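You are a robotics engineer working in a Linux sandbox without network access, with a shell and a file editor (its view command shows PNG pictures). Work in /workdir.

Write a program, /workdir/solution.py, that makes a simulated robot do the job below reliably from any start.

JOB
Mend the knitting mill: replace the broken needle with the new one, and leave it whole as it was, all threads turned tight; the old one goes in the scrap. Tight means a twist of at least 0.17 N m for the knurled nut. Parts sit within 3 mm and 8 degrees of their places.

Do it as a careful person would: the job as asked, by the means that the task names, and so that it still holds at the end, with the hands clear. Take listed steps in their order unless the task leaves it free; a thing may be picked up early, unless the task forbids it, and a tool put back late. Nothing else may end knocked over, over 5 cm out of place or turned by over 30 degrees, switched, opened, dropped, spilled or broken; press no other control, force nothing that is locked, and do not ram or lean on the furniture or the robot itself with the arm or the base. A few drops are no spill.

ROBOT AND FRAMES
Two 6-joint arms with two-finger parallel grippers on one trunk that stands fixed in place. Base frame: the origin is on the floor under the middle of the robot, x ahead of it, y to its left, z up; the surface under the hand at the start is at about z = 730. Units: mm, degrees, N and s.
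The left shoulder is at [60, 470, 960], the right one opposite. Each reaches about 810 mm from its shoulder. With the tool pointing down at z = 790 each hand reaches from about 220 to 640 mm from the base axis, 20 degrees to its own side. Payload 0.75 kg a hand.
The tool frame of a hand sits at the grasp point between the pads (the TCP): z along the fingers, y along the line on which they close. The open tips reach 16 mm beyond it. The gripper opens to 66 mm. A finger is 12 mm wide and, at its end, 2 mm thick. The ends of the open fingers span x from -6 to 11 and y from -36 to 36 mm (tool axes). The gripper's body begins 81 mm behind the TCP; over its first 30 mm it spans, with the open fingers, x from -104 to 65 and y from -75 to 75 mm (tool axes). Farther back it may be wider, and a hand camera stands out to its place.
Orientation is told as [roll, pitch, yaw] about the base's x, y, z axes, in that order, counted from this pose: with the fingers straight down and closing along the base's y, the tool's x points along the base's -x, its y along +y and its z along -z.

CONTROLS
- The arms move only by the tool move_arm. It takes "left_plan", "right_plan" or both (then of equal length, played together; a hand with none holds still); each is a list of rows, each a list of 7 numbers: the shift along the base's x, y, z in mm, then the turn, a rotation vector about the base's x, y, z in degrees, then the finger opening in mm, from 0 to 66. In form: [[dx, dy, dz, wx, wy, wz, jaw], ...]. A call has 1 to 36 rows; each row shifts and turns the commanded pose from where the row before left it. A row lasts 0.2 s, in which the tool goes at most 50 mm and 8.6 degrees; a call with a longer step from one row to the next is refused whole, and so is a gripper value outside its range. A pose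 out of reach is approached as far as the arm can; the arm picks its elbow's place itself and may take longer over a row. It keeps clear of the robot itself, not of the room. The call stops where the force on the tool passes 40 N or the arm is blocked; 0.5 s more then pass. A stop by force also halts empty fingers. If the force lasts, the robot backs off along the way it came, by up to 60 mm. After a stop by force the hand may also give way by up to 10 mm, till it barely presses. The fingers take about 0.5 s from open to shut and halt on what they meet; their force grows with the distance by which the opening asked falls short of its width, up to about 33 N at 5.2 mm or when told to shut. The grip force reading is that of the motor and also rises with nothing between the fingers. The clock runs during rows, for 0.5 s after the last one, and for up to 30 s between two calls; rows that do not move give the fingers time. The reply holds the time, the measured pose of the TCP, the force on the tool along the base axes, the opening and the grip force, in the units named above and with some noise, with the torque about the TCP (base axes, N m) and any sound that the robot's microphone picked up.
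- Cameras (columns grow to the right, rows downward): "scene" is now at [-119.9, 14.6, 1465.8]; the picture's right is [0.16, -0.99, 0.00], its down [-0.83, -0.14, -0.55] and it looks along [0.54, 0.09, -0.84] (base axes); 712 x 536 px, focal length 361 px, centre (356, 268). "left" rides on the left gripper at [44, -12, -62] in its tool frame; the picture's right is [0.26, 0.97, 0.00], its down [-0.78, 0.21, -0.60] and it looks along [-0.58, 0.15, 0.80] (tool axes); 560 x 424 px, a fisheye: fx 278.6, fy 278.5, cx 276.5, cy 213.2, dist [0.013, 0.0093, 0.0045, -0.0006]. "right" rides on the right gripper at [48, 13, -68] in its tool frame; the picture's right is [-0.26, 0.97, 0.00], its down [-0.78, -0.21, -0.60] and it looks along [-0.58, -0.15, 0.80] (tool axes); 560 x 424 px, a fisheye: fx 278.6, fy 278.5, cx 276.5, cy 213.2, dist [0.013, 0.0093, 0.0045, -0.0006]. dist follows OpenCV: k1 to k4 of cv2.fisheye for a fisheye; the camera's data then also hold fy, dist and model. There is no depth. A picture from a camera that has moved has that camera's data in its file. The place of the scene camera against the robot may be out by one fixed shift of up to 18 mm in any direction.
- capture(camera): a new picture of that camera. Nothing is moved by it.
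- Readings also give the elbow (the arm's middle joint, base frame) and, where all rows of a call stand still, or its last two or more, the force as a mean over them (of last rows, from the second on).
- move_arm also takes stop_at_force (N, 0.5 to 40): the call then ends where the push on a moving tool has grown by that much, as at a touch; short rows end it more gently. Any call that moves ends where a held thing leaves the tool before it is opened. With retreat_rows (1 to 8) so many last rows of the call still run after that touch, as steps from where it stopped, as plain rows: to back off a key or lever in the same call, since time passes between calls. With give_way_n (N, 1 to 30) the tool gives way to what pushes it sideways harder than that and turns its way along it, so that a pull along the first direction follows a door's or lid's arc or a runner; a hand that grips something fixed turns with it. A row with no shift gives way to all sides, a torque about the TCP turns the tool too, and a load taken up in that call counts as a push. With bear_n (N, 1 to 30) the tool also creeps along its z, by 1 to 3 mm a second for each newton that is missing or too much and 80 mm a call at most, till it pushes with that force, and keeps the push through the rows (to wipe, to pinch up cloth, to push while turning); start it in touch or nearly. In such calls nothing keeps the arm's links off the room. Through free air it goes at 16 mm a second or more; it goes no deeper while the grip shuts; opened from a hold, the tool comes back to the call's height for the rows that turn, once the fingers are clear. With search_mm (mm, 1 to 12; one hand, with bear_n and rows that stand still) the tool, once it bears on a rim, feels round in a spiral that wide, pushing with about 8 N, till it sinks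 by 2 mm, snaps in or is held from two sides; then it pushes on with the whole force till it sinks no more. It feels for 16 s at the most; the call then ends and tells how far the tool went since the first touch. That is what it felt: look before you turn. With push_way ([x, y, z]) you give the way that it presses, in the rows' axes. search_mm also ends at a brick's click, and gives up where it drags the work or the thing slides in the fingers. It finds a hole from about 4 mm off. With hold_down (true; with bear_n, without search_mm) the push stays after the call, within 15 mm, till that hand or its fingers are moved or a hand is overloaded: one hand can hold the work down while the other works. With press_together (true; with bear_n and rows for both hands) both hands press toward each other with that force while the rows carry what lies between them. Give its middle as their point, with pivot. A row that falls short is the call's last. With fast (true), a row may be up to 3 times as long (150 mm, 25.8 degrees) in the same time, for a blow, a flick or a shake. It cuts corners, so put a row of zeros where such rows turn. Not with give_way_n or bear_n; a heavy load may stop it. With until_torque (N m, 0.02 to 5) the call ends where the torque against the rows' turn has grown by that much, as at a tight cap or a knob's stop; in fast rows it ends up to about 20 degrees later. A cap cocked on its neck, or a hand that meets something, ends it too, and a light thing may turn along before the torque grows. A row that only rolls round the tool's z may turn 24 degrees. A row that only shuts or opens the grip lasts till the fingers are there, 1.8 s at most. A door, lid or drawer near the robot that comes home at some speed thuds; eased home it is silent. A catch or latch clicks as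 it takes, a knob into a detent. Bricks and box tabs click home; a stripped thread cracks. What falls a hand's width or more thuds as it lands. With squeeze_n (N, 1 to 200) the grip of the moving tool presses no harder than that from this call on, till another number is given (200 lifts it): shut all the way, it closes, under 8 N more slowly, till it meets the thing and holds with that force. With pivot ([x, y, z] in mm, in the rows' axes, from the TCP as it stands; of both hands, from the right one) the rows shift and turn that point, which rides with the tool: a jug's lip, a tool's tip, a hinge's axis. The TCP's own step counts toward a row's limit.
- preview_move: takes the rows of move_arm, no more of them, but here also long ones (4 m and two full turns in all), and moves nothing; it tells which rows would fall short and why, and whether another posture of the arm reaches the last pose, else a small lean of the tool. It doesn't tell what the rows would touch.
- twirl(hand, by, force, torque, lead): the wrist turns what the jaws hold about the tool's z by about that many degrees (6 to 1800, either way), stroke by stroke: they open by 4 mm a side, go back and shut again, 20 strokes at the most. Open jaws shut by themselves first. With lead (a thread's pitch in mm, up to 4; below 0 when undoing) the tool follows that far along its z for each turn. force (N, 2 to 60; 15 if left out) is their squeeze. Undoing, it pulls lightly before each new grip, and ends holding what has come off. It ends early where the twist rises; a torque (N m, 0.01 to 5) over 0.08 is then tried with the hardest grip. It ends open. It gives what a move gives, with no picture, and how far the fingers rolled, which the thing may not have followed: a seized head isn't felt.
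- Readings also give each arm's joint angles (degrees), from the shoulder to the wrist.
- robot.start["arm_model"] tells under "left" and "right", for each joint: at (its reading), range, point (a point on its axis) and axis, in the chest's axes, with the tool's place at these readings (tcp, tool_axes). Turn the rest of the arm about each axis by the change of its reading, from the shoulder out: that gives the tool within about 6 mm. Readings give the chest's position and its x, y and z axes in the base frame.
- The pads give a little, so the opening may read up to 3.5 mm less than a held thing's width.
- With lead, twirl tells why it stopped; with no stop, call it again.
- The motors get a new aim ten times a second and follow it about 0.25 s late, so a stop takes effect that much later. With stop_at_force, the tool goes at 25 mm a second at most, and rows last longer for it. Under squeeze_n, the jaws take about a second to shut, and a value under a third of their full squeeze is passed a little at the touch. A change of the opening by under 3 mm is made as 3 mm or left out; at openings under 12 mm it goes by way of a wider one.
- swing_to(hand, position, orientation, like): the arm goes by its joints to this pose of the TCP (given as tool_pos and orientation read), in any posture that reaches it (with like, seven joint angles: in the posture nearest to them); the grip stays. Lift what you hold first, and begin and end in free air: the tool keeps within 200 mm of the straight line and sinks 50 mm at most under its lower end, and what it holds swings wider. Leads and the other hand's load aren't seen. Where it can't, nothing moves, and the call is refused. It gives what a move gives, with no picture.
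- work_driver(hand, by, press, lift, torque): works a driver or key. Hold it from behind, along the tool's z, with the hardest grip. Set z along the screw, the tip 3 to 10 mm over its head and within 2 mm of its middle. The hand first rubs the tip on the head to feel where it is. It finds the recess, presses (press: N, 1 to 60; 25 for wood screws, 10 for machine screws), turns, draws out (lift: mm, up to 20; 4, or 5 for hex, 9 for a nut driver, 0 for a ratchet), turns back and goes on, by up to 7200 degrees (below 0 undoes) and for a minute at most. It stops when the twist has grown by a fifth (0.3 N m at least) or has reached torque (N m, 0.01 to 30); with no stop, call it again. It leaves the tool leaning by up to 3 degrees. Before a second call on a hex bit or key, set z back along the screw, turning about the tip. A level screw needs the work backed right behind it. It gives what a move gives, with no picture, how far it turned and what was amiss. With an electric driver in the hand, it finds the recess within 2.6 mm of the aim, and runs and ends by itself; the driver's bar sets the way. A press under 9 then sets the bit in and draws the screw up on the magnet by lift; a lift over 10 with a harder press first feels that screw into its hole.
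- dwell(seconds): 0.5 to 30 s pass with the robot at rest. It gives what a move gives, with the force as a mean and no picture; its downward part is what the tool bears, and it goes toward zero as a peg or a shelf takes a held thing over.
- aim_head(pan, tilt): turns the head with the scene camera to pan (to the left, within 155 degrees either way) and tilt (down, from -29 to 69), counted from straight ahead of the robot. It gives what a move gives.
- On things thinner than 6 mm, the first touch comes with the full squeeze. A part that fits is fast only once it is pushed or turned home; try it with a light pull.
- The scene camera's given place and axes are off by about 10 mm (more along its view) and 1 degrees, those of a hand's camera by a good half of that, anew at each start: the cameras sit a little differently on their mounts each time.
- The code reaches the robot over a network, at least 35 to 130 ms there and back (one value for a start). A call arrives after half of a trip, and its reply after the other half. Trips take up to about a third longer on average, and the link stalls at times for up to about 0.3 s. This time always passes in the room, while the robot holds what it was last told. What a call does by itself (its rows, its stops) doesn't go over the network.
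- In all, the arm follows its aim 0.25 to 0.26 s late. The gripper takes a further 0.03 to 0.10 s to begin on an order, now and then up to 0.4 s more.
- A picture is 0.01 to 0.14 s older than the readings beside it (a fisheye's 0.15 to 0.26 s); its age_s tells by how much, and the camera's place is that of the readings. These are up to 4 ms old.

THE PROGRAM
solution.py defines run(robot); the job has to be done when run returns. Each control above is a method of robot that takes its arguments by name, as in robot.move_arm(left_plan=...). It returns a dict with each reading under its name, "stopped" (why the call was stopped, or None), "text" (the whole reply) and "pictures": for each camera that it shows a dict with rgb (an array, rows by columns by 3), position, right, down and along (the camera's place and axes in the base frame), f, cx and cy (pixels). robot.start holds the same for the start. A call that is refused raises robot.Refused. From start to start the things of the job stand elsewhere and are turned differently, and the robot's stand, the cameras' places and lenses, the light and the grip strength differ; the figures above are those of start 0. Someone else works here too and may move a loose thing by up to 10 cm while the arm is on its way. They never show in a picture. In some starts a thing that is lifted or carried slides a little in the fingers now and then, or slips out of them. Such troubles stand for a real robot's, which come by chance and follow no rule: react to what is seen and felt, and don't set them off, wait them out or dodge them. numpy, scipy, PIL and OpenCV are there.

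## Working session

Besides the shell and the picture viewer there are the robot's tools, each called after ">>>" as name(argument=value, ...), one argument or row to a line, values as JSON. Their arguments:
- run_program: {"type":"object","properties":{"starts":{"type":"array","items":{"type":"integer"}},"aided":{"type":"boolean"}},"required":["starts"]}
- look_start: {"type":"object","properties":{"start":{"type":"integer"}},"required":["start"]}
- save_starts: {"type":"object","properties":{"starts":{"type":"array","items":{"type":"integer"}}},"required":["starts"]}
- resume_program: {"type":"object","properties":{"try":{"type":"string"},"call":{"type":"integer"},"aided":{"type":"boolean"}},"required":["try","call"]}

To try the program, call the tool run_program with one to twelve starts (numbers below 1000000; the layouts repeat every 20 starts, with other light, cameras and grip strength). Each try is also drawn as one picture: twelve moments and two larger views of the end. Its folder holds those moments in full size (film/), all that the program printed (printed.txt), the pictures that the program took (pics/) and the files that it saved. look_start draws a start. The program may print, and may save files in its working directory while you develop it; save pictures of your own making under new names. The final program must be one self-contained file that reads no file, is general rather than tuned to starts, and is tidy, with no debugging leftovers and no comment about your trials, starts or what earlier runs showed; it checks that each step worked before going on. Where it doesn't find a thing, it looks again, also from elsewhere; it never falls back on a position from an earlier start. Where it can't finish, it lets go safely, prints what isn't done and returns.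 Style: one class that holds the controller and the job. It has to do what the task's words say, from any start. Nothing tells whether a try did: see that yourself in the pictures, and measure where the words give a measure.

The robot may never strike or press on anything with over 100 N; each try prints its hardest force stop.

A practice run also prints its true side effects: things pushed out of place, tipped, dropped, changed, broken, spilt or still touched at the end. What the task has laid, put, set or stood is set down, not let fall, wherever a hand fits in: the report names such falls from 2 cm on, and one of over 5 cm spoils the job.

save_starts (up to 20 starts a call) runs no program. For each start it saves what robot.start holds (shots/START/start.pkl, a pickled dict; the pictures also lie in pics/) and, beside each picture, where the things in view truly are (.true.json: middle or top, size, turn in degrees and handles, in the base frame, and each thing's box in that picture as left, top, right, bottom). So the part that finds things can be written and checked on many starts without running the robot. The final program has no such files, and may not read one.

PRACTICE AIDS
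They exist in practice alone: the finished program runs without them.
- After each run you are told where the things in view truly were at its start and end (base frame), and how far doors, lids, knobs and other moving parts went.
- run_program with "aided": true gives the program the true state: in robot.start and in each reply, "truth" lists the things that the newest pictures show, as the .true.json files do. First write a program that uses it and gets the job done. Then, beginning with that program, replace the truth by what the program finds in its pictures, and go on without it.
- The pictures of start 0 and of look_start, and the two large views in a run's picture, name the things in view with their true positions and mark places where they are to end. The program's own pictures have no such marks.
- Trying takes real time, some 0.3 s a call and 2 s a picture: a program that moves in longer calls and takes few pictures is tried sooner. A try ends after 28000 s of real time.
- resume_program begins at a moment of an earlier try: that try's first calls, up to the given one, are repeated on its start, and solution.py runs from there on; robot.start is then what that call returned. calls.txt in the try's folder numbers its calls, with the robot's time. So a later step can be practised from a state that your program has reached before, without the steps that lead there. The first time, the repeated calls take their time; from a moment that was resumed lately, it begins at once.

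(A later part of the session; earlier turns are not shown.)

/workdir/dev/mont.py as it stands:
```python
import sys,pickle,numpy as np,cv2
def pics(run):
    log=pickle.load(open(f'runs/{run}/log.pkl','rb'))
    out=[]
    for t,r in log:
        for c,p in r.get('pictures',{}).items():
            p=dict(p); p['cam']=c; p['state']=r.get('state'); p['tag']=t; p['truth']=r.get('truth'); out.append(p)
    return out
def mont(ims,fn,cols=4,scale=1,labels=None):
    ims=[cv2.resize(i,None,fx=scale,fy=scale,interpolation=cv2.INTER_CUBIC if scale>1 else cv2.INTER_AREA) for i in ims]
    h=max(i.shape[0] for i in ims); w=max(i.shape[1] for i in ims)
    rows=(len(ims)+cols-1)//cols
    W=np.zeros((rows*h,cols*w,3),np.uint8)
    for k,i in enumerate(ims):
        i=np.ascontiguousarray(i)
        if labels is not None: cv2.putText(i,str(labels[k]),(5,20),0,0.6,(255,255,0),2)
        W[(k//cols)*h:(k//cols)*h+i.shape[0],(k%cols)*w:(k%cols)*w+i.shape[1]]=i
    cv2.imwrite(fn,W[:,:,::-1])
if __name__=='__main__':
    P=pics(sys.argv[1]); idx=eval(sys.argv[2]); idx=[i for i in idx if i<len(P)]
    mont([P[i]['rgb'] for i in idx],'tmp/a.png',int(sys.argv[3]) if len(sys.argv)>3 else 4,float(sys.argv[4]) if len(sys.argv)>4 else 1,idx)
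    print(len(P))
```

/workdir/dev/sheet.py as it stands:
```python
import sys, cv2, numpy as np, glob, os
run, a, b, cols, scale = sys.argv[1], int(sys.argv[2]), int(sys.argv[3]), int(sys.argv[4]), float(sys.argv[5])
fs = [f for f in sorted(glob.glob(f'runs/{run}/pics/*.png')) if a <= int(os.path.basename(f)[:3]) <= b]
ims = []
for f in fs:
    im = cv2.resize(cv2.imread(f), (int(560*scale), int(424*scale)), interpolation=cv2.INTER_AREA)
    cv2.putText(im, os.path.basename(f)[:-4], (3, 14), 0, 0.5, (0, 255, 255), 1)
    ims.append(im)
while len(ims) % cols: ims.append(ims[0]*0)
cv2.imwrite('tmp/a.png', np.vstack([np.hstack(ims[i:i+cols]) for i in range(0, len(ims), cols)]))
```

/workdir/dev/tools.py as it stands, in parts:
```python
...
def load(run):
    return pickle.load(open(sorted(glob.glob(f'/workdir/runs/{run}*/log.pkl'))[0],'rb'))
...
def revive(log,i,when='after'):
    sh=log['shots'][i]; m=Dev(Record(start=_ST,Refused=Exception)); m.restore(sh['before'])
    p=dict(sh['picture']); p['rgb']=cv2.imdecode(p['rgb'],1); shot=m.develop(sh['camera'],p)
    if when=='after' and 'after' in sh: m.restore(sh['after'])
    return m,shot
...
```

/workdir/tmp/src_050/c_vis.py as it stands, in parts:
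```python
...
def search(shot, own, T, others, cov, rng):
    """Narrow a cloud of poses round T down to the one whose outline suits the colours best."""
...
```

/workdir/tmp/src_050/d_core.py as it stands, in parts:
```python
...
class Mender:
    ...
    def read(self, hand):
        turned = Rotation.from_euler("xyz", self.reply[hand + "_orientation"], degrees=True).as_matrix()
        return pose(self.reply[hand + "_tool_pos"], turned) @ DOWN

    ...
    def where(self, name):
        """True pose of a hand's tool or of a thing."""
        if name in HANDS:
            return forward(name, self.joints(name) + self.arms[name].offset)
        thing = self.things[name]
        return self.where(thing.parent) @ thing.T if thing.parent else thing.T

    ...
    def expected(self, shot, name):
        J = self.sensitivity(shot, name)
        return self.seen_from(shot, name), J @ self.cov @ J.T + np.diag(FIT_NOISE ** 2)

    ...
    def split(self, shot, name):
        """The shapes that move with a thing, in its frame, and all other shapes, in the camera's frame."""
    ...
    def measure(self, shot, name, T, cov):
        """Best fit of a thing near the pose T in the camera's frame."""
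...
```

View /workdir/tmp/a.png

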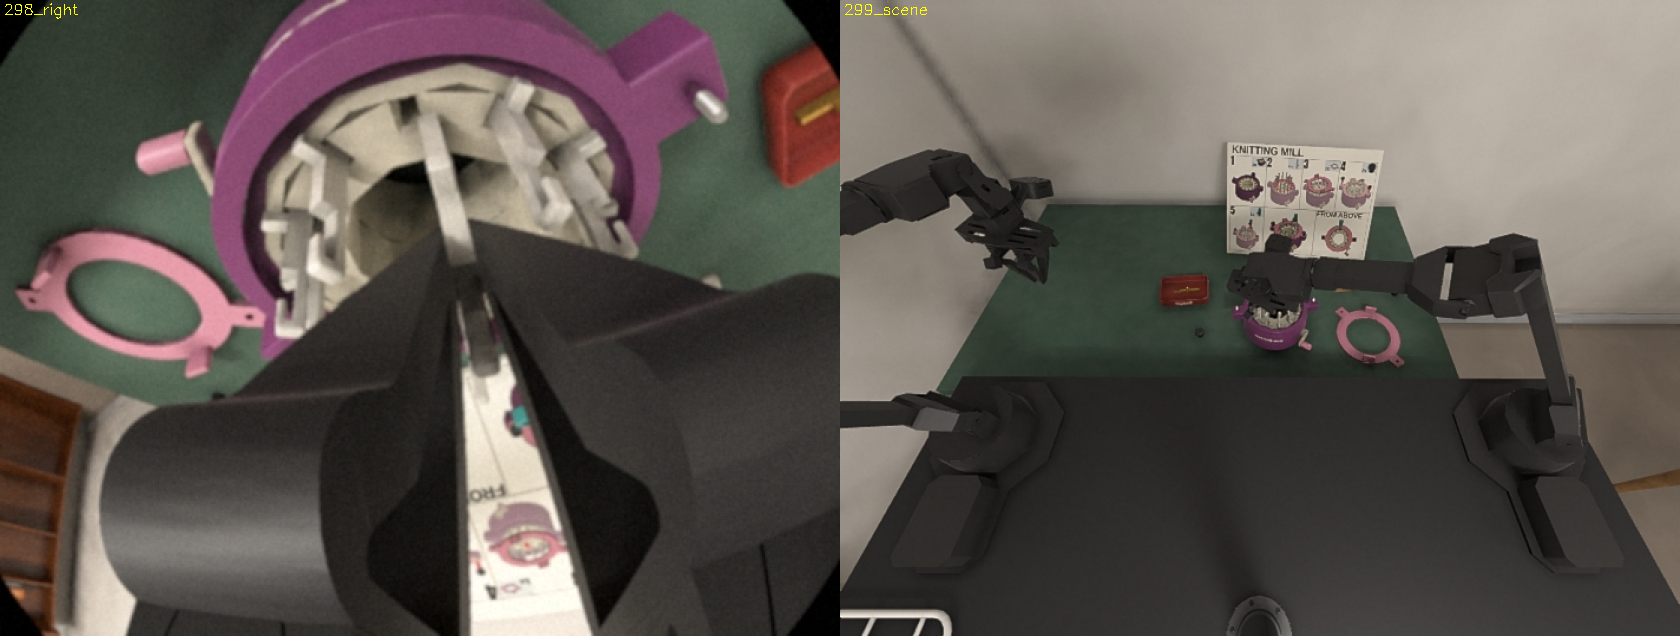

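```bash
cd /workdir && cat src/d_core.py
```

```text
class Trouble(Exception):
    """A step didn't work out."""


class Mender:
    """The controller and the job."""

    def __init__(self, robot):
        self.robot, self.reply = robot, robot.start
        self.rng = np.random.default_rng(0)
        self.arms = {hand: Record(command=self.read(hand), offset=np.zeros(6), way=np.zeros(6), jaw=66.0,
                                  lags=np.zeros((2, 6)), adrift=True) for hand in HANDS}
        self.eyes = {hand: inv(self.read(hand)) @ self.given(robot.start["pictures"][hand]) for hand in HANDS}
        self.eyes["scene"] = np.eye(4)
        self.gains = {camera: np.ones(3) for camera in self.eyes}
        self.things = make_things()
        self.slot = self.latest = self.table = None
        self.sound, self.mishaps, self.missed = "", 0, []
        self.sheet = np.full(len(GRID[1]) - 1, 600.0)
        keys = [("arm", hand) for hand in HANDS] + [("eye", camera) for camera in self.eyes]
        keys += [("thing", name) for name in self.things]
        self.block = {key: slice(6 * i, 6 * i + 6) for i, key in enumerate(keys)}
        self.cov = np.zeros((6 * len(keys),) * 2)
        for hand in HANDS:
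            self.doubt("arm", hand, [1.5, 1.5, 1.5, 2.5, 2, 2])
            self.doubt("eye", hand, [4, 4, 9, 0.5, 0.5, 0.5])
        self.doubt("eye", "scene", [12, 12, 20, 1, 1, 1])

    # What is known

    @staticmethod
    def given(picture):
        U, _, V = np.linalg.svd(np.c_[picture["right"], picture["down"], picture["along"]])
        return pose(picture["position"], U @ V)

    def read(self, hand):
        turned = Rotation.from_euler("xyz", self.reply[hand + "_orientation"], degrees=True).as_matrix()
        return pose(self.reply[hand + "_tool_pos"], turned) @ DOWN

    def joints(self, hand):
        return inverse(hand, self.read(hand))

    def opening(self, hand):
        return self.reply[hand + "_opening"]

    def where(self, name):
        """True pose of a hand's tool or of a thing."""
        if name in HANDS:
            return forward(name, self.joints(name) + self.arms[name].offset)
        thing = self.things[name]
        return self.where(thing.parent) @ thing.T if thing.parent else thing.T

    def known(self, name):
        return name in (None, *HANDS) or self.things[name].T is not None and self.known(self.things[name].parent)

    def parts_on(self, parent):
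        return [name for name, thing in self.things.items() if thing.parent == parent and thing.T is not None]

    def doubt(self, kind, name, sigma, frame=np.eye(4)):
        """Allow for unknown shifts and turns of this size, along and about the axes of a frame."""
        J = np.array([untwist(frame @ D @ inv(frame)) for D in twist(0.01 * np.diag(sigma))]).T / 0.01
        self.cov[self.block[kind, name], self.block[kind, name]] += J @ J.T

    def settle(self, name, parent, T, sigma=np.zeros(6)):
        """Note where a thing is now: on the table (no parent), in a hand or on another thing."""
        thing, block = self.things[name], self.block["thing", name]
        thing.parent, thing.T = parent, T
        self.cov[block], self.cov[:, block] = 0, 0
        self.doubt("thing", name, sigma)

    def loosen(self, name, shift, angle):
        """Allow for a thing having slid on the table, between the pads or in its seat."""
        thing = self.things[name]
        if thing.parent is None:
            self.doubt("thing", name, [shift, shift, 0, 0, 0, angle], pose((0, 0, 0), thing.T[:3, :3].T))
        elif thing.parent in HANDS:
            self.doubt("thing", name, np.repeat([shift, angle], 3) * [0.2, 0.07, 0.2, 0.2, 0.5, 0.2], inv(thing.T))
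            self.doubt("thing", name, [0, 0, 0.6 * shift, 0, 0, 0], inv(self.where(name)))
        else:
            self.doubt("thing", name, np.repeat([shift / 4, angle / 2], 3))

    def nudge(self, key, d):
        kind, name = key
        if kind == "arm":
            self.arms[name].offset = self.arms[name].offset + d
        elif kind == "eye":
            self.eyes[name] = self.eyes[name] @ twist(d)
        else:
            self.things[name].T = self.things[name].T @ twist(d)

    def viewpoint(self, shot):
        return (self.where(shot.camera) if shot.camera in HANDS else shot.given) @ self.eyes[shot.camera]

    def seen_from(self, shot, name):
        return inv(self.viewpoint(shot)) @ self.where(name)

    def sensitivity(self, shot, name):
        """Change of a thing's pose in a picture with each of the unknowns."""
        keys, link = {("eye", shot.camera), ("arm", shot.camera)}, name
        while link:
            keys.add(("arm" if link in HANDS else "thing", link))
            link = None if link in HANDS else self.things[link].parent
        back, J = inv(self.seen_from(shot, name)), np.zeros((6, len(self.cov)))
        for key in sorted(keys & set(self.block)):
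            for k, d in enumerate(0.01 * np.eye(6)):
                self.nudge(key, d)
                J[:, self.block[key].start + k] = untwist(back @ self.seen_from(shot, name)) / 0.01
                self.nudge(key, -d)
        return J

    def expected(self, shot, name):
        J = self.sensitivity(shot, name)
        return self.seen_from(shot, name), J @ self.cov @ J.T + np.diag(FIT_NOISE ** 2)

    def fuse(self, shot, name, fit):
        """Iterated Kalman update with a fitted pose."""
        soften = np.linalg.inv(np.eye(6) + fit.info * FIT_NOISE ** 2)
        info, pull, done = soften @ fit.info, soften @ fit.pull, np.zeros(len(self.cov))
        for _ in range(3):
            J = self.sensitivity(shot, name)
            gain = self.cov @ J.T @ np.linalg.inv(np.eye(6) + info @ J @ self.cov @ J.T)
            total = gain @ (pull - info @ (untwist(inv(fit.T) @ self.seen_from(shot, name)) - J @ done))
            for key, block in self.block.items():
                if total[block].any():
                    self.nudge(key, total[block] - done[block])
            done = total
        self.cov -= gain @ info @ J @ self.cov
        self.cov = (self.cov + self.cov.T) / 2

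    # Seeing

    def capture(self, camera):
        return self.develop(camera, self.robot.capture(camera=camera)["pictures"][camera])

    def develop(self, camera, picture):
        """Balance a picture's colours on the green table."""
        shot = Record(camera=camera, lens=picture, given=self.given(picture), rgb=np.float32(picture["rgb"]),
                      likeness=None, maps={})
        C = put(inv(self.viewpoint(shot)), np.mgrid[280:600:8, -300:400:8, TABLE_Z:TABLE_Z + 1].reshape(3, -1).T)
        C = C[in_view(shot, C)]
        C = C[cast(self.split(shot, None)[1], unit(C))[1] == GREEN]
        if len(C) > 150:
            rgb = sample(cv2.blur(shot.rgb, (5, 5)), project(picture, C)[None])[0]
            green = -tones(rgb)[:, 1:].sum(1)
            self.gains[camera] = TABLE_RGB / np.median(rgb[green >= np.percentile(green, 80) - 0.15], 0).clip(5)
        shot.rgb = shot.rgb * np.float32(self.gains[camera])
        return shot

    def split(self, shot, name):
        """The shapes that move with a thing, in its frame, and all other shapes, in the camera's frame."""
        back = inv(self.viewpoint(shot))
        shapes = {hand: finger_shape(self.opening(hand)) + palm_shape() * (hand != shot.camera) for hand in HANDS}
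        shapes.update({n: thing.shape for n, thing in self.things.items()})
        own = [(shapes.pop(name), np.eye(4))] if name else []
        if name in self.things:
            own += [(shapes.pop(part), self.things[part].T) for part in self.parts_on(name)]
        return own, [(shape, back @ self.where(n)) for n, shape in shapes.items() if self.known(n)]

    def measure(self, shot, name, T, cov):
        """Best fit of a thing near the pose T in the camera's frame."""
        own, others = self.split(shot, name)
        fit = refine(shot, own, T, others, T, cov)
        corners = corners_of(own[0][0])[::3]
        jitter = T @ twist(self.rng.multivariate_normal(np.zeros(6), cov, 12))
        pixels = project(shot.lens, put(T, corners))
        spread = np.mean([norm(project(shot.lens, put(D, corners)) - pixels) for D in jitter])
        if spread > 3 and (fit.share < 0.8 or name in HANDS):
            other = refine(shot, own, search(shot, own, T, others, cov, self.rng), others, T, cov)
            fit = max(fit, other, key=lambda f: f.score)
        return fit

    def sight(self, shot, name, least=FAIR_FIT):
        """Find a thing near where it is thought to be, and learn from that; gives the fit or None."""
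        T, cov = self.expected(shot, name)
        fit = self.measure(shot, name, T, cov)
        jump = untwist(inv(T) @ fit.T)
        far = jump @ np.linalg.solve(cov, jump) > 30
        if name in self.things and (fit.share < SURE_FIT or far):
            before = self.cov.copy()
            self.loosen(name, 12, 7)
            wider = self.measure(shot, name, *self.expected(shot, name))
            if wider.share > GOOD_FIT and (wider.share > fit.share + 0.1 and wider.count > fit.count or far):
                fit = wider
            else:
                self.cov = before
        if fit.share < least:
            return None
        self.fuse(shot, name, fit)
        return fit

    def spot(self, shot, name, headings=(), ground=GREEN):
        """Find a thing anywhere on the table, or on the ring, in any way that it can rest."""
        thing, eye, level = self.things[name], self.viewpoint(shot), LEVELS[ground]
        own, others = self.split(shot, name)
        colour = PINK if name == "mill" and "ring" in self.parts_on(name) else thing.shape[0].colour
        marks = np.concatenate([put(T, s.corners) for shape, T in own for s in shape if s.colour == colour])
        middle, size = (marks.min(0) + marks.max(0)) / 2, np.ptp(marks, axis=0)
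        rests = [pose(-put(rest, middle) * [1, 1, 0]) @ rest for rest in thing.rests]
        plane = np.moveaxis(np.mgrid[170:680:3.0, -520:560:3.0, 0:1], 0, -1)[:, :, 0]
        C = put(inv(eye), plane + UP * (level + put(rests[-1], middle)[2]))
        hidden = cast(others + [(PLATFORM, inv(eye))], unit(C.reshape(-1, 3)))[1].reshape(C.shape[:2]) != ground
        if shot.camera in HANDS:
            bare = sample(colour_map(shot, ground, 0.5), project(shot.lens, C)) > 0.4
            hidden |= ~ndimage.binary_dilation(bare, iterations=6) | (norm(C) > 450)
            hidden |= ~ndimage.binary_erosion(self.table, iterations=3)[cells_of(plane.clip([320, -999, 0]))]
        hidden |= plane[..., 0] > np.interp(plane[..., 1], GRID[1][1:], self.sheet)
        image = sample(colour_map(shot, colour, 0.5), project(shot.lens, C))
        image *= in_view(shot, C) & ~ndimage.binary_dilation(hidden)
        width = np.median(size) / 9 + 1
        blob = np.subtract(*[ndimage.gaussian_filter(image, k * width, mode="constant") for k in (1, 2.5)])
        peaks = np.argwhere((blob == ndimage.maximum_filter(blob, int(3 * width))) & (blob > 0.03))

        def sweep(point, span, keep):
            """Fits for the best few of all rests and headings round a point of the table."""
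            place = inv(eye) @ pose(point)
            shifts = twist(np.mgrid[-span:span:11j, -span:span:11j, 0:1, 0:1, 0:1, -12:12:5j].reshape(6, -1).T)
            guesses = []
            for rest in rests:
                for yaw in headings or range(0, thing.period if abs(rest[2, 2]) > 0.9 else 360, 30):
                    edge = outline(shot, own, place @ turn("z", yaw) @ rest, others)
                    if (edge.a != edge.b).sum() >= 8:
                        cloud = place @ turn("z", yaw) @ shifts @ rest
                        score = rate(shot, edge, cloud, 2)
                        guesses.append((score.max(), cloud[score.argmax()], rest))
            for _, T, rest in sorted(guesses, key=lambda g: -g[0])[:keep]:
                self.settle(name, None, eye @ T)
                self.loosen(name, 4, 5)
                yield self.measure(shot, name, *self.expected(shot, name)), rest

        fits = [f for i, j in sorted(peaks, key=lambda p: -blob[tuple(p)])[:3]
                for f in sweep(plane[i, j] + UP * level, 8 + size.max() / 6, 1)]
        if fits:
            fit, rest = max(fits, key=lambda f: f[0].score)
            fits += sweep(np.r_[(eye @ fit.T @ inv(rest))[:2, 3], level], 8, 4)
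            fit, rest = max(fits, key=lambda f: f[0].score)
        if not fits or fit.share < GOOD_FIT:
            self.settle(name, None, None)
            return False
        place = eye @ fit.T @ inv(rest)
        yaw = heading(place)
        if name == "ring":
            yaw += 180 * round((heading(thing.last) - yaw) / 180)
        self.settle(name, None, flat(*place[:2, 3], level, yaw) @ rest)
        self.loosen(name, 30, 20)
        self.fuse(shot, name, fit)
        return True
```

```bash
cd /workdir && cat src/e_move.py; cat dev/build.py; cat dev/full.py
```

```text
    # Moving

    def anchor(self, hand):
        """Set the robot's commanded pose, which it never tells, to a known one. The hand has to be in free air."""
        arm, q = self.arms[hand], self.joints(hand)
        T = forward(hand, q + lags(q).mean(0))
        place = T[:3, 3].round(1)
        angles = Rotation.from_matrix((T @ DOWN)[:3, :3]).as_euler("xyz", degrees=True).round(1)
        self.reply = self.robot.swing_to(hand=hand, position=place.tolist(), orientation=angles.tolist(),
                                         like=self.reply[hand + "_joint angles"])
        arm.command = pose(place, Rotation.from_euler("xyz", angles, degrees=True).as_matrix()) @ DOWN
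        arm.lags, arm.adrift = np.zeros((2, 6)), False

    def play(self, hand, aims, rest=2, turn_step=8):
        """Send the tool through the poses of these joint aims; False if the robot stopped short."""
        arm, rows = self.arms[hand], []
        command = arm.command
        for goal in [forward(hand, aim) for aim in aims]:
            d = gap(command, goal)
            for remaining in range(int(max(norm(d[:3]) / 45, norm(d[3:]) / turn_step)) + 1, 0, -1):
                rows.append((gap(command, goal) / remaining).round(1))
                command = moved(command, rows[-1])
        rows += [np.zeros(6)] * rest
        for plan in [rows[first:first + 36] for first in range(0, len(rows), 36)]:
            before = self.joints(hand)
            self.reply = self.robot.move_arm(**{hand + "_plan": [[*row.tolist(), arm.jaw] for row in plan]})
            self.sound = self.reply.get("heard") or self.sound
            self.doubt("arm", hand, 0.04 * np.sqrt(np.abs(self.joints(hand) - before) / [10, 10, 10, 10, 10, 100]))
            short = re.search(r"row (\d+): .*?short by ([\d.]+) mm and ([\d.]+) degrees", self.reply["text"])
            if short:
                *plan, row = plan[:int(short[1])]
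                missing = (float(short[2]) + float(short[3])) / max(norm(row[:3]) + norm(row[3:]), 0.1)
                plan, arm.adrift = [*plan, row * max(1 - missing, 0)], True
            for row in plan:
                arm.command = moved(arm.command, row)
            if self.reply["stopped"]:
                for side in HANDS:
                    self.arms[side].command, self.arms[side].adrift = self.read(side), True
            if short or self.reply["stopped"]:
                return False
        return True

    def follow(self, hand, path, push=None, rest=2):
        """Lead the joints through true angles, with the aims set ahead by their lag and by a downward push."""
        arm, q, aims = self.arms[hand], self.joints(hand), []
        flex = -(push or 0) * jacobian(hand, path[-1], np.zeros(3))[2] * 0.18 / np.pi / STIFFNESS
        for wanted in np.array(path) - arm.offset:
            turning = np.abs(wanted - q) > 0.05
            arm.way, q = np.where(turning, np.sign(wanted - q), arm.way), np.where(turning, wanted, q)
            sides = (1 + np.outer([-1, 1], arm.way)) / 2
            aims.append(wanted + (sides * (lags(wanted) + arm.lags)).sum(0) + flex)
        done = self.play(hand, aims, rest)
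        if done and push is None:
            miss = (wanted - self.joints(hand)).clip(-1.5, 1.5)
            arm.lags = arm.lags + (0.2 + 0.8 * sides) * miss * np.where(np.abs(miss) > 0.5, 0.7, 0.35)
        return done

    def roll(self, hand, angle):
        """Turn the wrist alone to an angle."""
        aim = inverse(hand, self.arms[hand].command)
        angles = np.linspace(aim[5], angle, int(abs(angle - aim[5]) / 23) + 2)[1:]
        return self.play(hand, [np.r_[aim[:5], a] for a in angles], turn_step=23.5)

    def line(self, hand, T, step=20.0, push=None, rest=2):
        start = self.where(hand)
        d = gap(start, T)
        count = int(max(norm(d[:3]) / step, norm(d[3:]) / 6)) + 1
        path = [inverse(hand, moved(start, d * k / count)) for k in range(count + 1)]
        if min(map(leeway, path)) < min(-4, leeway(path[0]) - 2):
            raise Trouble(f"the {hand} hand can't reach")
        return self.follow(hand, path[1:], push=push, rest=rest)

    def reach(self, hand, T, tolerance, point=np.eye(4), tries=6):
        """Correct the tool's pose till a point that it carries is within the tolerance."""
        for _ in range(tries):
            miss = gap(self.where(hand) @ point, T @ point) * [1, 1, 0.4, 0.8, 0.8, 0.8]
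            if max(norm(miss[:3]), norm(miss[3:])) < tolerance:
                return True
            self.line(hand, T)
        return False

    def jaws(self, hand, opening):
        self.arms[hand].jaw = float(opening)
        self.play(hand, [], rest=4)

    def slacken(self, hand, opening):
        """Open the fingers and set the aims midway between the joints' lags, so that the hand stays where it is."""
        arm, q = self.arms[hand], self.joints(hand)
        arm.jaw = float(opening)
        self.play(hand, [q + (lags(q) + arm.lags).mean(0)], rest=4)

    def room(self, hand, opening, ignore=(), carried=None, other=None):
        """A function that tells how far the hand at a pose, with what it carries, keeps from everything else."""
        carried = {name: self.things[name].T for name in self.parts_on(hand)} if carried is None else carried
        mine = [(hand_shape(opening), np.eye(4))] + [(self.things[name].shape, T) for name, T in carried.items()]
        fixed = [(thing.shape, self.where(name)) for name, thing in self.things.items()
                 if self.known(name) and name not in (*ignore, *carried) and thing.parent != hand]
        if partner(hand) not in ignore:
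            fixed.append((hand_shape(self.opening(partner(hand))), self.where(partner(hand))))
        fixed = [(shape, inv(T), put(T, skin(shape))) for shape, T in fixed + (other or [])]
        corners = np.concatenate([put(T, s.corners) for shape, T in mine for s in shape])

        def clearance(tool):
            tips, back = put(tool, corners), inv(tool)
            height = tips[:, 2] - TABLE_Z
            sheet = np.interp(tips[:, 1], GRID[1][1:], self.sheet) + 0.2 * height - tips[:, 0]
            least = distance(PLATFORM, tips, min(height.min(), np.maximum(sheet - 10, height - 280).min(), 60))
            for shape, into, points in fixed:
                least = distance(shape, put(into, tips), least)
                for own, T in mine:
                    least = distance(own, put(inv(T) @ back, points), least)
            return least
        return clearance

    def travel(self, hand, T):
        """Go to a pose in free air: out into the open, across in as low an arch as keeps clear, and in again."""
        clearance = self.room(hand, max(self.opening(hand), self.arms[hand].jaw))
        if self.arms[hand].adrift and clearance(self.where(hand)) > 15:
            self.anchor(hand)
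        if leeway(inverse(hand, T)) < -2:
            raise Trouble(f"the {hand} hand can't reach")
        (*out, start), (*into, end) = way_out(hand, self.where(hand), clearance), way_out(hand, T, clearance)
        for (margin, slack), lift in product(((28, 3), (16, 4), (8, 5), (2, 7)), (0, 8, 16, 26, 38)):
            if keeps_clear(clearance, [forward(hand, q) for q in arch(start, end, lift, 6)], margin, slack):
                if not self.follow(hand, [*out, *arch(start, end, lift), *into[::-1]][1:]):
                    raise Trouble(f"the {hand} arm was stopped on its way")
                return
        raise Trouble(f"the {hand} hand has no clear way")

    def withdraw(self, hand):
        """Take a hand to its own side, out of the other's way and out of the head's view."""
        side = np.sign(SHOULDER[hand][1])
        T = flat(290, 400 * side, 1010, -15 * side) @ DOWN
        if norm(gap(self.where(hand), T)[:3]) > 40:
            self.travel(hand, T)

    def face(self, hand, target, away, swing, slant=0):
        """Point the hand at a place, leaning by about the slant, so that its camera has a clear view of it."""
        clearance = self.room(hand, 66)
        for extra, lean in product((0, 40, 90, 140), sorted(range(0, 61, 12), key=lambda a: abs(a - slant))):
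            T = grasp(target, bearing(hand, target), lean) @ turn("z", -swing) @ pose((0, 0, -away - extra))
            if leeway(inverse(hand, T)) > 12 and clearance(T) > 45:
                return self.travel(hand, T)
        raise Trouble(f"the {hand} hand has no place to look from")

# build.py script [run mark [k]]
import sys,glob,pickle,base64,zlib,ast
src=''.join(open(f).read() for f in sorted(glob.glob('/workdir/src/[a-z]_*.py')))+open('/workdir/dev/wrap.py').read()+open(sys.argv[1]).read()
if len(sys.argv)>2:
    f=sorted(glob.glob(f'/workdir/runs/{sys.argv[2]}*/log.pkl'))[0]
    log=pickle.load(open(f,'rb')); ms=[x for x in log['marks'] if x[0]==sys.argv[3] or str(x[1])==sys.argv[3]]
    tag,n,st=ms[int(sys.argv[4]) if len(sys.argv)>4 else 0]
    src+='\n_RESUME[:]=[%d,%r]\n'%(n,base64.b64encode(zlib.compress(pickle.dumps(st))).decode())
    src+='_SKIP[:]=%r\n'%([x[0] for x in log['marks'] if x[1]<=n]+log.get('skip',[]))
    print('resume',f.split('/')[-2],'call',n)
ast.parse(src); open('/workdir/solution.py','w').write(src)
def script(m): m.work()
```

```bash
cd /workdir && cat runs/051_start506/pics/298_right.json; echo; python dev/sheet.py 050_start506 310 426 7 0.45; cat dev/wrap.py
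```

```text
{"position": [274.4, 24.2, 909.3], "right": [0.4994, 0.8603, 0.1026], "down": [0.3669, -0.3173, 0.8745], "along": [0.7849, -0.399, -0.474], "f": 278.6, "cx": 276.5, "cy": 213.2, "fy": 278.5, "dist": [0.013, 0.0093, 0.0045, -0.0006], "model": "fisheye", "age_s": 0.198}


import pickle as _pk, time as _tm, traceback as _tb, copy as _cp
np.set_printoptions(precision=2, suppress=True, linewidth=200)
class Proxy:
    def __init__(s, robot):
        s.r, s.start, s.Refused, s.n, s.calls = robot, robot.start, robot.Refused, 0, []
        s.truth = robot.start.get('truth')
    def __getattr__(s, name):
        def call(**kw):
            r = getattr(s.r, name)(**kw); s.n += 1
            if r.get('truth'): s.truth = r['truth']
            s.calls.append((s.n, name, kw, {k: v for k, v in r.items() if k != 'pictures'}))
            if r.get('stopped') or any(w in r.get('text', '') for w in ('sound', 'click', 'thud', 'heard', 'out of reach')):
                note('  !', name, [l for l in r['text'].split('\n') if not l.startswith(('left_', 'right_', 'chest', 'head', 'left joints', 'right joints'))])
            return r
        return call
_RESUME = []; _SKIP = []; _LOG = []; _T0 = _tm.time(); _P = [None]
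def note(*a):
    _LOG.append('%3d %4.0f ' % (_P[0].n if _P[0] else 0, _tm.time() - _T0) + ' '.join(str(x) for x in a))
class Dev(Mender):
    def __init__(s, robot):
        _P[0] = Proxy(robot); s.shots = []; s.marks = []; s.moves = []
        if _RESUME:
            import base64, zlib
            s.robot = _P[0]; s.robot.n = _RESUME[0]; s.things = make_things(); s.latest = None
            s.restore(_pk.loads(zlib.decompress(base64.b64decode(_RESUME[1]))))
        else: super().__init__(_P[0])
    def state(s):
        d = {k: v for k, v in s.__dict__.items() if k not in ('robot', 'shots', 'marks', 'moves', 'latest') and not callable(v)}
        d['reply'] = {k: v for k, v in s.reply.items() if k not in ('pictures', 'arm_model')}
        d['things'] = {n: Record(parent=t.parent, T=t.T, seats=t.seats, last=t.last) for n, t in s.things.items()}
        return _cp.deepcopy(d)
    def restore(s, d):
        d = _cp.deepcopy(d)
        for n, t in d.pop('things').items(): s.things[n].__dict__.update(t.__dict__)
        s.__dict__.update(d)
        s.__dict__.setdefault('sound', ''); s.__dict__.setdefault('mishaps', 0); s.__dict__.setdefault('missed', [])
        if 'sheet' not in d: s.sheet = np.full(len(GRID[1]) - 1, 600.0); s.table = np.pad(s.table, ((0, 20), (0, 0))) if s.table is not None else None
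        if s.slot is not None: s.things['mill'].shape = mill_shape(round(heading(s.slot) / 30) % 12)
    def mark(s, tag):
        s.marks.append((tag, s.robot.n, s.state())); note('== mark', tag, 't', s.reply['t'])
    def develop(s, camera, picture):
        p = dict(picture); p['rgb'] = cv2.imencode('.jpg', picture['rgb'], [cv2.IMWRITE_JPEG_QUALITY, 96, cv2.IMWRITE_JPEG_SAMPLING_FACTOR, cv2.IMWRITE_JPEG_SAMPLING_FACTOR_444])[1]
        s.shots.append(dict(camera=camera, picture=p, before=s.state(), n=s.robot.n, truth=s.robot.truth, fits=[]))
        shot = super().develop(camera, picture); shot.index = len(s.shots) - 1
        return shot
    def measure(s, shot, name, *a, **k):
        f = super().measure(shot, name, *a, **k); s.lastfit = (round(f.share, 2), round(float(f.score), 2))
        s.shots[shot.index]['fits'].append((name, f.T, f.share)); return f
    def sight(s, shot, name, *a, **k):
        T0 = s.seen_from(shot, name); r = super().sight(shot, name, *a, **k)
        note("pic", shot.index, shot.camera, name, bool(r), *s.lastfit, untwist(inv(T0) @ s.seen_from(shot, name)).round(1)); s.shots[shot.index]['after'] = s.state(); return r
    def spot(s, shot, name, *a, **k):
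        r = super().spot(shot, name, *a, **k)
        note('pic', shot.index, shot.camera, 'spot', name, r, untwist(s.where(name)).round(0) if r else ''); s.shots[shot.index]['after'] = s.state(); return r
    def follow(s, hand, path, *a, **k):
        q0 = s.joints(hand); sag = s.arms[hand].lags.copy(); r = super().follow(hand, path, *a, **k)
        s.moves.append(dict(n=s.robot.n, hand=hand, q0=q0, want=path[-1] - s.arms[hand].offset, q=s.joints(hand), cmd=inverse(hand, s.arms[hand].command), sag=sag, way=s.arms[hand].way.copy(), rows=len(path), a=a, k=k))
        return r
    def line(s, hand, T, *a, **k):
        import sys; fr = sys._getframe(1); r = super().line(hand, T, *a, **k); who = fr.f_code.co_name
        if who == 'sink': note('  sink', k['push'], untwist(inv(fr.f_locals['P']) @ s.where(fr.f_locals['name'])).round(1), s.reply[hand + '_contact_force'])
        if who in ('press', 'touch') and k.get('push') is not None: note('  press', hand, k['push'], put(inv(s.where('mill')) @ s.where(hand), (3.5, 0, 16)).round(1), s.reply[hand + '_contact_force'])
        if who == 'draw': note('  draw', k['push'], gap(fr.f_locals['P'], s.where(fr.f_locals['name'])).round(1), s.reply[hand + '_contact_force'], s.opening(hand))
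        return r
    def sink(s, hand, name, P, *a, **k):
        note('sink', name, a, untwist(inv(P) @ s.where(name)).round(1)); return super().sink(hand, name, P, *a, **k)
    def grip(s, hand, name, G):
        note('grip', hand, name, untwist(G @ DOWN).round(0), inverse(hand, s.where(name) @ G).round(0)); return super().grip(hand, name, G)
    def reach(s, hand, T, tol, point=np.eye(4), **k):
        import sys; who = sys._getframe(1).f_code.co_name; n = s.robot.n; a = gap(T @ point, s.where(hand) @ point).round(1); r = super().reach(hand, T, tol, point, **k)
        if who == 'rise' or not r: note('  reach', who, r, s.robot.n - n, a[:3], gap(T @ point, s.where(hand) @ point).round(1))
        return r
    def hand_over(s, name, way):
        note('hand_over', name, way.hand, untwist(way.meeting).round(0)); s.mark('hand_over'); return super().hand_over(name, way)
    def show(s, hand, tag='', T=None):
        r = s.reply
        note(tag, hand, untwist(inv(s.where('mill')) @ s.where(hand) @ DOWN).round(1) if T is None else gap(T, s.where(hand)).round(1), 'F', r[hand + '_contact_force'], 'o', r[hand + '_opening'], r[hand + '_finger_force'], 'e', inverse(hand, s.arms[hand].command) - s.joints(hand))
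    def true(s, *names):
        for t in s.robot.truth or []:
            if any(n in t['name'] for n in names): note('    true', t['name'], t.get('centre') or t.get('top'), t.get('yaw'), t.get('tilt'), t.get('foot_top_z'))
    def attempt(s, step, name):
        if _SKIP and (step.__name__ + ' ' + name) in _SKIP: return True
        def wrapped(n):
            try: step(n)
            except Exception as e:
                note('TROUBLE', repr(e), [f.name for f in _tb.extract_tb(e.__traceback__)][1:]); s.mark('trouble'); raise
        wrapped.__name__ = step.__name__
        r = super().attempt(wrapped, name); s.true(*(['mill', 'nut'] if 'nut' in name else ['guide'] if name == 'guide' else ['@'])); s.mark(step.__name__ + ' ' + name); s.save(); return r
    def recover(s, name, *a):
        try: super().recover(name, *a)
        except Exception as e:
            note('RECOVER TROUBLE', repr(e), [f.name for f in _tb.extract_tb(e.__traceback__)][1:]); raise
        s.mark('recovered')
    def roll(s, hand, angle, **k):
        r = super().roll(hand, angle, **k)
        if s.arms[hand].jaw == 0:
            item = '%.0f:%.2f' % (s.joints(hand)[5], s.reply[hand + '_moment'][2])
            if ' roll ' in _LOG[-1]: _LOG[-1] += ' ' + item
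            else: note('  roll', 'at', (inv(s.where('mill')) @ s.where(hand))[:3, 3].round(1), s.opening(hand), item)
        return r
    def save(s):
        _pk.dump(dict(shots=s.shots, marks=s.marks, moves=s.moves, calls=s.robot.calls, end=s.state(), skip=list(_SKIP)), open('log.pkl', 'wb'))
        open('notes.txt', 'w').write('\n'.join(_LOG) + '\n')
def run(robot):
    m = Dev(robot)
    try: script(m)
    except Exception: note(_tb.format_exc()); print(_tb.format_exc()[-500:])
    finally: m.save()
```

View /workdir/tmp/a.png

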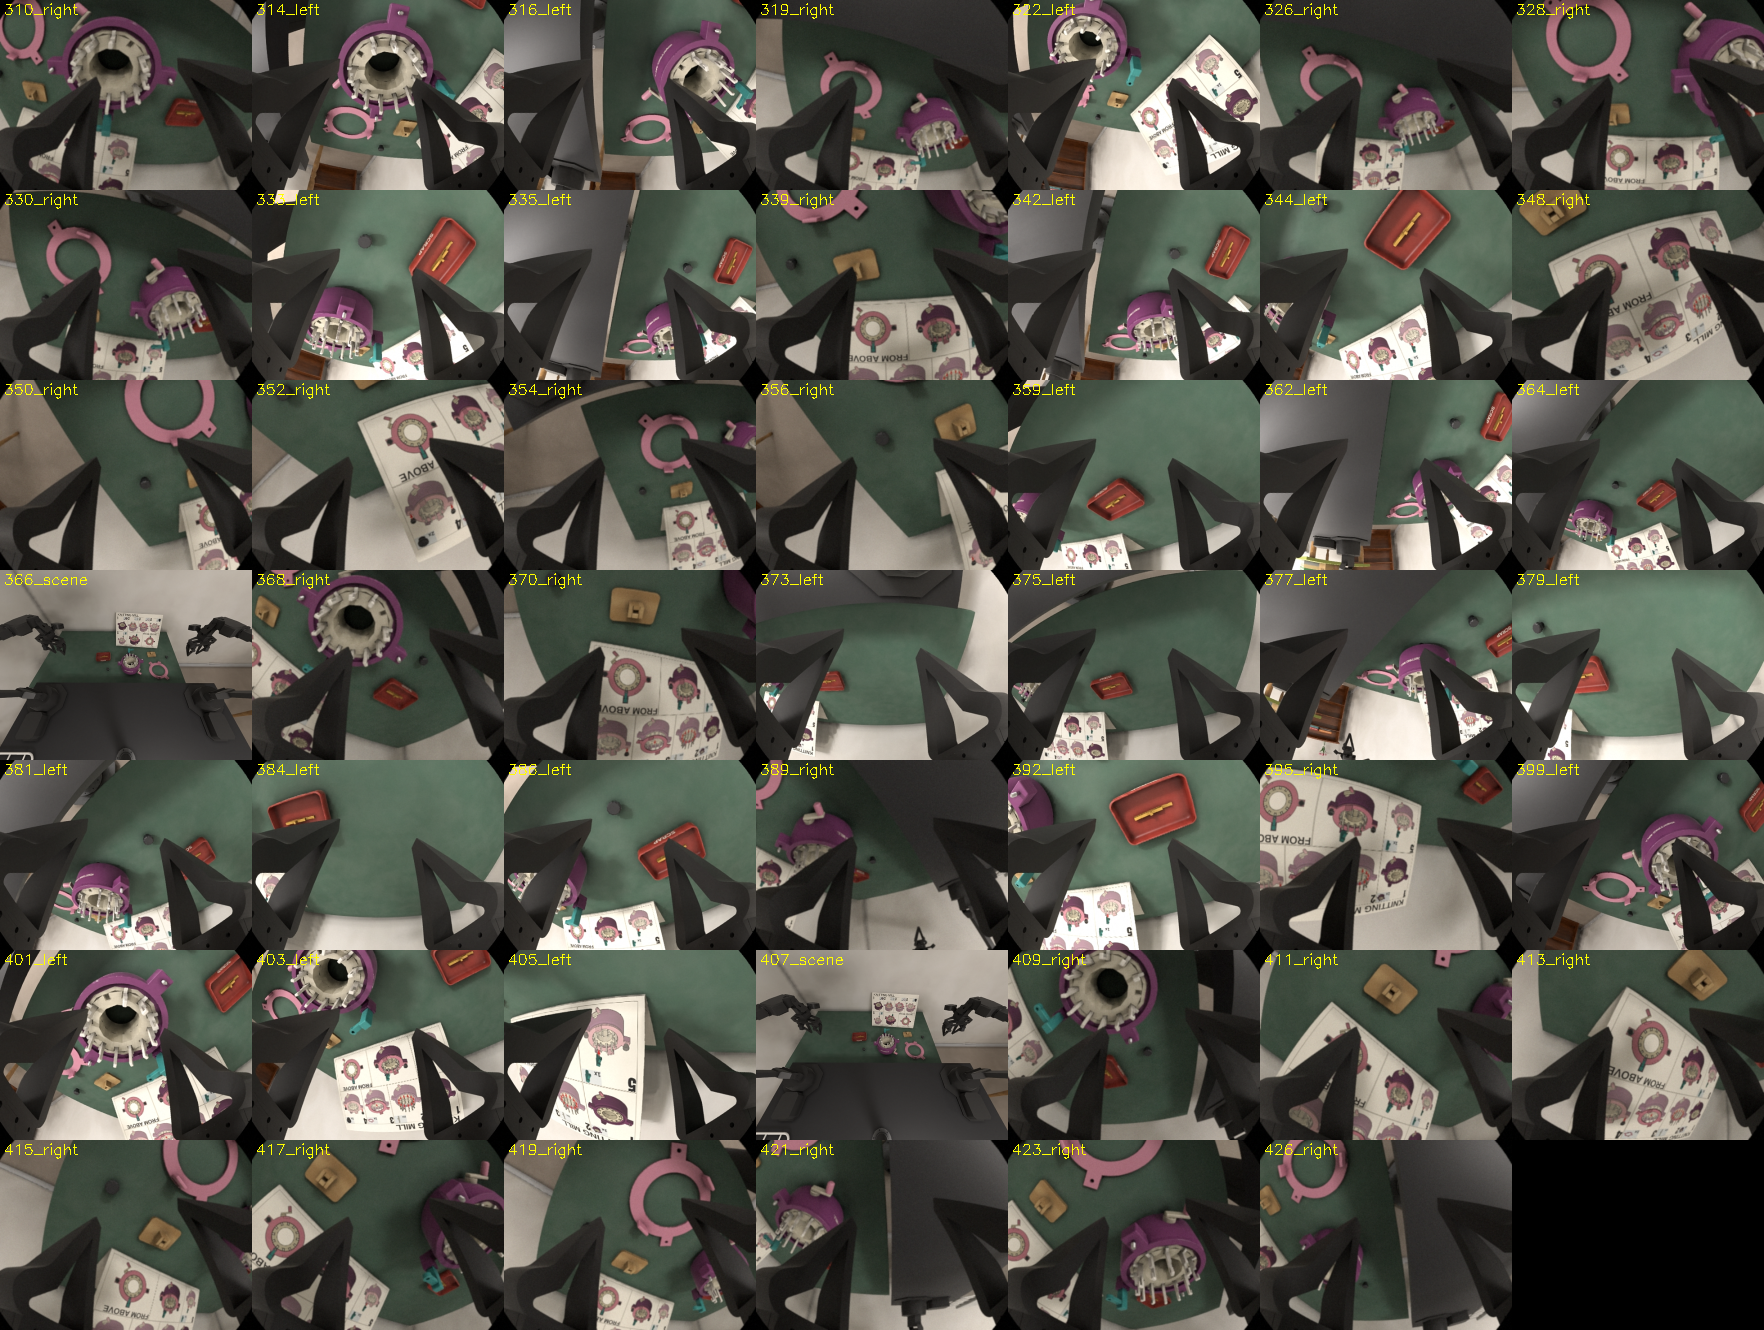

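```bash
cd /workdir && cat runs/04[0-9]_*/printed.txt runs/050_*/printed.txt | sort | uniq -c | sort -rn | head -30; grep -l "spot.*\(needle\|nut\|guide\|ring\) True" runs/*/notes.txt | tr '\n' ' '; sed -n 1,60p dev/tools.py
```

```text
     57 The mill is mended.
     10 do_up_nut: the right nut isn't where it was
      9 fit_ring: the fingers can't get round the ring
      4 fit_needle: there is no room on the table for the new needle
      3 fit_needle: the left hand has no place to look from
      3 fit_needle: the front of the new needle isn't to be made out
      2 count_needles: a needle is missing from the mill
      2 Not done: fit guide (guide)
      2 Not done: do up nut (right nut)
      2 Not done: count needles (ring)
      2 
      1 ~~~~^^^^^^^^^^^^^^^^^^^^^^^
      1 take_ring_off: the ring isn't between the fingers
      1 leave: the right nut isn't where it was
      1 fit_ring: the ring doesn't sit in its place
      1 fit_needle: the new needle isn't where it was
      1 do_up_nut: the mill isn't where it was
      1 do_up_nut: the left nut isn't where it was
      1 ValueError: matmul: Input operand 0 does not have enough dimensions (has 0, gufunc core with signature (n?,k),(k,m?)->(n?,m?) requires 1)
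      1 True
      1 Not done: fit ring (ring)
      1 Not done: fit needle (new needle)
      1 Not done: do up nut (left nut)
      1 File "solution.py", line 1669, in fit_ring
      1 False
      1 <run_path>.Trouble: the fingers can't get round the ring
      1 (7, 4, 50) True
      1 (10, -25, 56) True
      1 (1, 2, 43) True
      1 (-45, -30, 58) True
runs/028_start1/notes.txt runs/028_start2/notes.txt runs/028_start5/notes.txt runs/030_start5/notes.txt runs/034_start201/notes.txt runs/034_start204/notes.txt runs/034_start205/notes.txt runs/034_start207/notes.txt runs/034_start209/notes.txt runs/034_start214/notes.txt runs/034_start215/notes.txt runs/034_start218/notes.txt runs/035_start200/notes.txt runs/035_start201/notes.txt runs/035_start202/notes.txt runs/035_start205/notes.txt runs/035_start207/notes.txt runs/035_start208/notes.txt runs/035_start209/notes.txt runs/035_start212/notes.txt runs/035_start214/notes.txt runs/035_start215/notes.txt runs/035_start218/notes.txt runs/035_start219/notes.txt runs/036_start303/notes.txt runs/037_start331/notes.txt runs/048_start422/notes.txt runs/048_start429/notes.txt import sys,os,glob,pickle,time,json
import numpy as np, cv2
np.set_printoptions(precision=2,suppress=True,linewidth=200)
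sys.path.insert(0,'/workdir/dev')
from mont import mont
def source(): return ''.join(open(f).read() for f in sorted(glob.glob('/workdir/src/[a-z]_*.py')))
if open('/workdir/tmp/sol.py').read()!=source(): open('/workdir/tmp/sol%d'%os.getpid(),'w').write(source()); os.replace('/workdir/tmp/sol%d'%os.getpid(),'/workdir/tmp/sol.py')
sys.path.insert(0,'/workdir/tmp')
from sol import *
def overlay(m,shot,names,scale=2,crop=None,raw=False):
    rgb=shot.lens['rgb'] if raw else shot.rgb.clip(0,255).astype(np.uint8)
    im=cv2.resize(rgb,None,fx=scale,fy=scale,interpolation=cv2.INTER_CUBIC); allp=[]
    for n in names:
        if n not in HANDS and m.things[n].T is None: continue
        own,others=m.split(shot,n); e=outline(shot,own,m.seen_from(shot,n),others,3.)
        for p,a,b in zip(e.pixels,e.a,e.b):
            q=(p+.5)*scale-.5; allp.append(q); cv2.circle(im,(int(q[0]*16),int(q[1]*16)),10,(0,255,255) if a!=b else (255,255,0),-1,cv2.LINE_AA,4)
    if crop and allp:
        c=(np.min(allp,0)+np.max(allp,0))/2; return cv2.getRectSubPix(im,crop,tuple(float(round(x)) for x in c))
    return im
exec(open('/workdir/dev/wrap.py').read())
def load(run):
    return pickle.load(open(sorted(glob.glob(f'/workdir/runs/{run}*/log.pkl'))[0],'rb'))
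_ST=pickle.load(open('/workdir/shots/0/start.pkl','rb'))
def revive(log,i,when='after'):
    sh=log['shots'][i]; m=Dev(Record(start=_ST,Refused=Exception)); m.restore(sh['before'])
    p=dict(sh['picture']); p['rgb']=cv2.imdecode(p['rgb'],1); shot=m.develop(sh['camera'],p)
    if when=='after' and 'after' in sh: m.restore(sh['after'])
    return m,shot
def layout(s):
    """A Dev with the things of layout s and both hands withdrawn."""
    L=pickle.load(open('/workdir/tmp/lay.pkl','rb'))[s]
    m=Dev(Record(start=_ST,Refused=Exception)); m.restore([x for x in load('010')['marks'] if x[0]=='survey'][0][2])
    m.things['mill'].T=flat(*L['c'],730,L['a'])
    if L['new']: m.things['stand'].T=flat(*L['new'][0][:2],730,L['new'][1])
    return m
def sethand(m,h,T,opening=None):
    m.arms[h].offset=np.zeros(6); m.reply[h+'_tool_pos']=T[:3,3]; m.reply[h+'_orientation']=Rotation.from_matrix((T@inv(DOWN))[:3,:3]).as_euler('xyz',degrees=True)
    if opening is not None: m.reply[h+'_opening']=opening
def layout2(s):
    L=pickle.load(open('/workdir/tmp/lay.pkl','rb'))[s]
    m=Dev(Record(start=_ST,Refused=Exception)); m.restore([x for x in load('022')['marks'] if x[0]=='survey'][0][2])
    m.things['mill'].T=flat(*L['c'],730,L['a']); m.things['tray'].T=L['tray']
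    m.things['stand'].T=flat(*L['new'][0][:2],730,L['new'][1])
    m.slot=slot_pose(5); m.things['mill'].shape=mill_shape(5); m.settle('old needle','mill',m.slot,np.zeros(6))
    m.settle('new needle','stand',IN_STAND[0],np.zeros(6))
    return m
```

```bash
cd /workdir && cat > dev/t80.py <<'EOF'
import sys; sys.path.insert(0,'dev')
from tools import *
import re
from multiprocessing import Pool
def job(f):
    run=f.split('/')[1]; out=[]
    if not os.path.exists(f'runs/{run}/log.pkl'): return out
    try: log=load(run+'/..'[:0])
    except Exception as e: return [f'{run} {e!r}']
    for l in open(f):
        mm=re.search(r'pic (\d+) (left|right) spot (.*?) True',l)
        if mm:
            try:
                m,shot=revive(log,int(mm[1])); name=mm[3]
                fit=m.measure(shot,name,*m.expected(shot,name))
                out.append(f'{run} {mm[1]} {name} share {fit.share:.2f} n {fit.count} at {m.where(name)[:3,3].round(0)}')
            except Exception as e: out.append(f'{run} {mm[1]} {e!r}'[:100])
    return out
fs=[f for f in sorted(glob.glob('runs/0[34]*/notes.txt')) if re.search(r'(left|right) spot .* True',open(f).read())]
for o in Pool(4).map(job,fs): print('\n'.join(o[:6]))
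EOF
timeout 550 python dev/t80.py
```

```text
034_start205 35 right nut share 0.67 n 8 at [ 629. -411.  742.]
034_start205 39 right nut share 0.53 n 8 at [ 629. -412.  742.]
034_start205 43 right nut share 0.67 n 8 at [ 629. -412.  742.]
034_start205 47 right nut share 0.54 n 7 at [ 628. -412.  742.]
034_start205 51 right nut share 0.75 n 9 at [ 631. -412.  742.]
034_start205 55 right nut share 0.54 n 7 at [ 629. -411.  742.]


034_start214 23 left nut share 0.89 n 24 at [500. 319. 730.]
034_start214 24 left nut share 0.92 n 34 at [500. 319. 730.]
034_start214 48 new needle share 0.48 n 11 at [184. 473. 732.]

034_start218 48 new needle share 0.53 n 8 at [ 451. -429.  732.]
034_start218 49 new needle share 0.60 n 35 at [ 488. -438.  732.]
034_start218 54 new needle share 0.49 n 28 at [ 623. -436.  732.]
034_start218 56 new needle share 0.70 n 33 at [355. -94. 732.]
034_start218 57 new needle share 0.53 n 10 at [193. 556. 732.]
034_start218 62 new needle share 0.71 n 15 at [186.  -2. 732.]
035_start200 12 guide share 0.77 n 67 at [502. -30. 738.]
035_start200 13 guide share 0.85 n 74 at [502. -28. 738.]
035_start200 16 guide share 0.86 n 96 at [502. -28. 738.]
035_start200 17 guide share 0.99 n 77 at [503. -28. 738.]
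035_start200 20 guide share 0.85 n 91 at [501. -29. 738.]
035_start200 21 guide share 0.93 n 84 at [502. -29. 738.]






035_start212 28 left nut share 0.83 n 25 at [486. 311. 730.]
035_start212 29 left nut share 0.54 n 21 at [486. 310. 730.]




036_start303 38 ring share 0.82 n 272 at [413. 119. 730.]
036_start303 39 ring share 0.76 n 306 at [416. 120. 730.]
037_start331 52 left nut share 0.81 n 25 at [289. 210. 730.]
037_start331 53 left nut share 0.80 n 28 at [290. 209. 730.]
048_start422 58 left nut share 0.58 n 18 at [282.  91. 730.]
048_start422 59 left nut share 0.67 n 22 at [281.  91. 730.]
048_start429 68 right nut share 0.65 n 11 at [ 278. -149.  750.]
048_start429 69 right nut share 0.73 n 30 at [ 277. -150.  730.]
```

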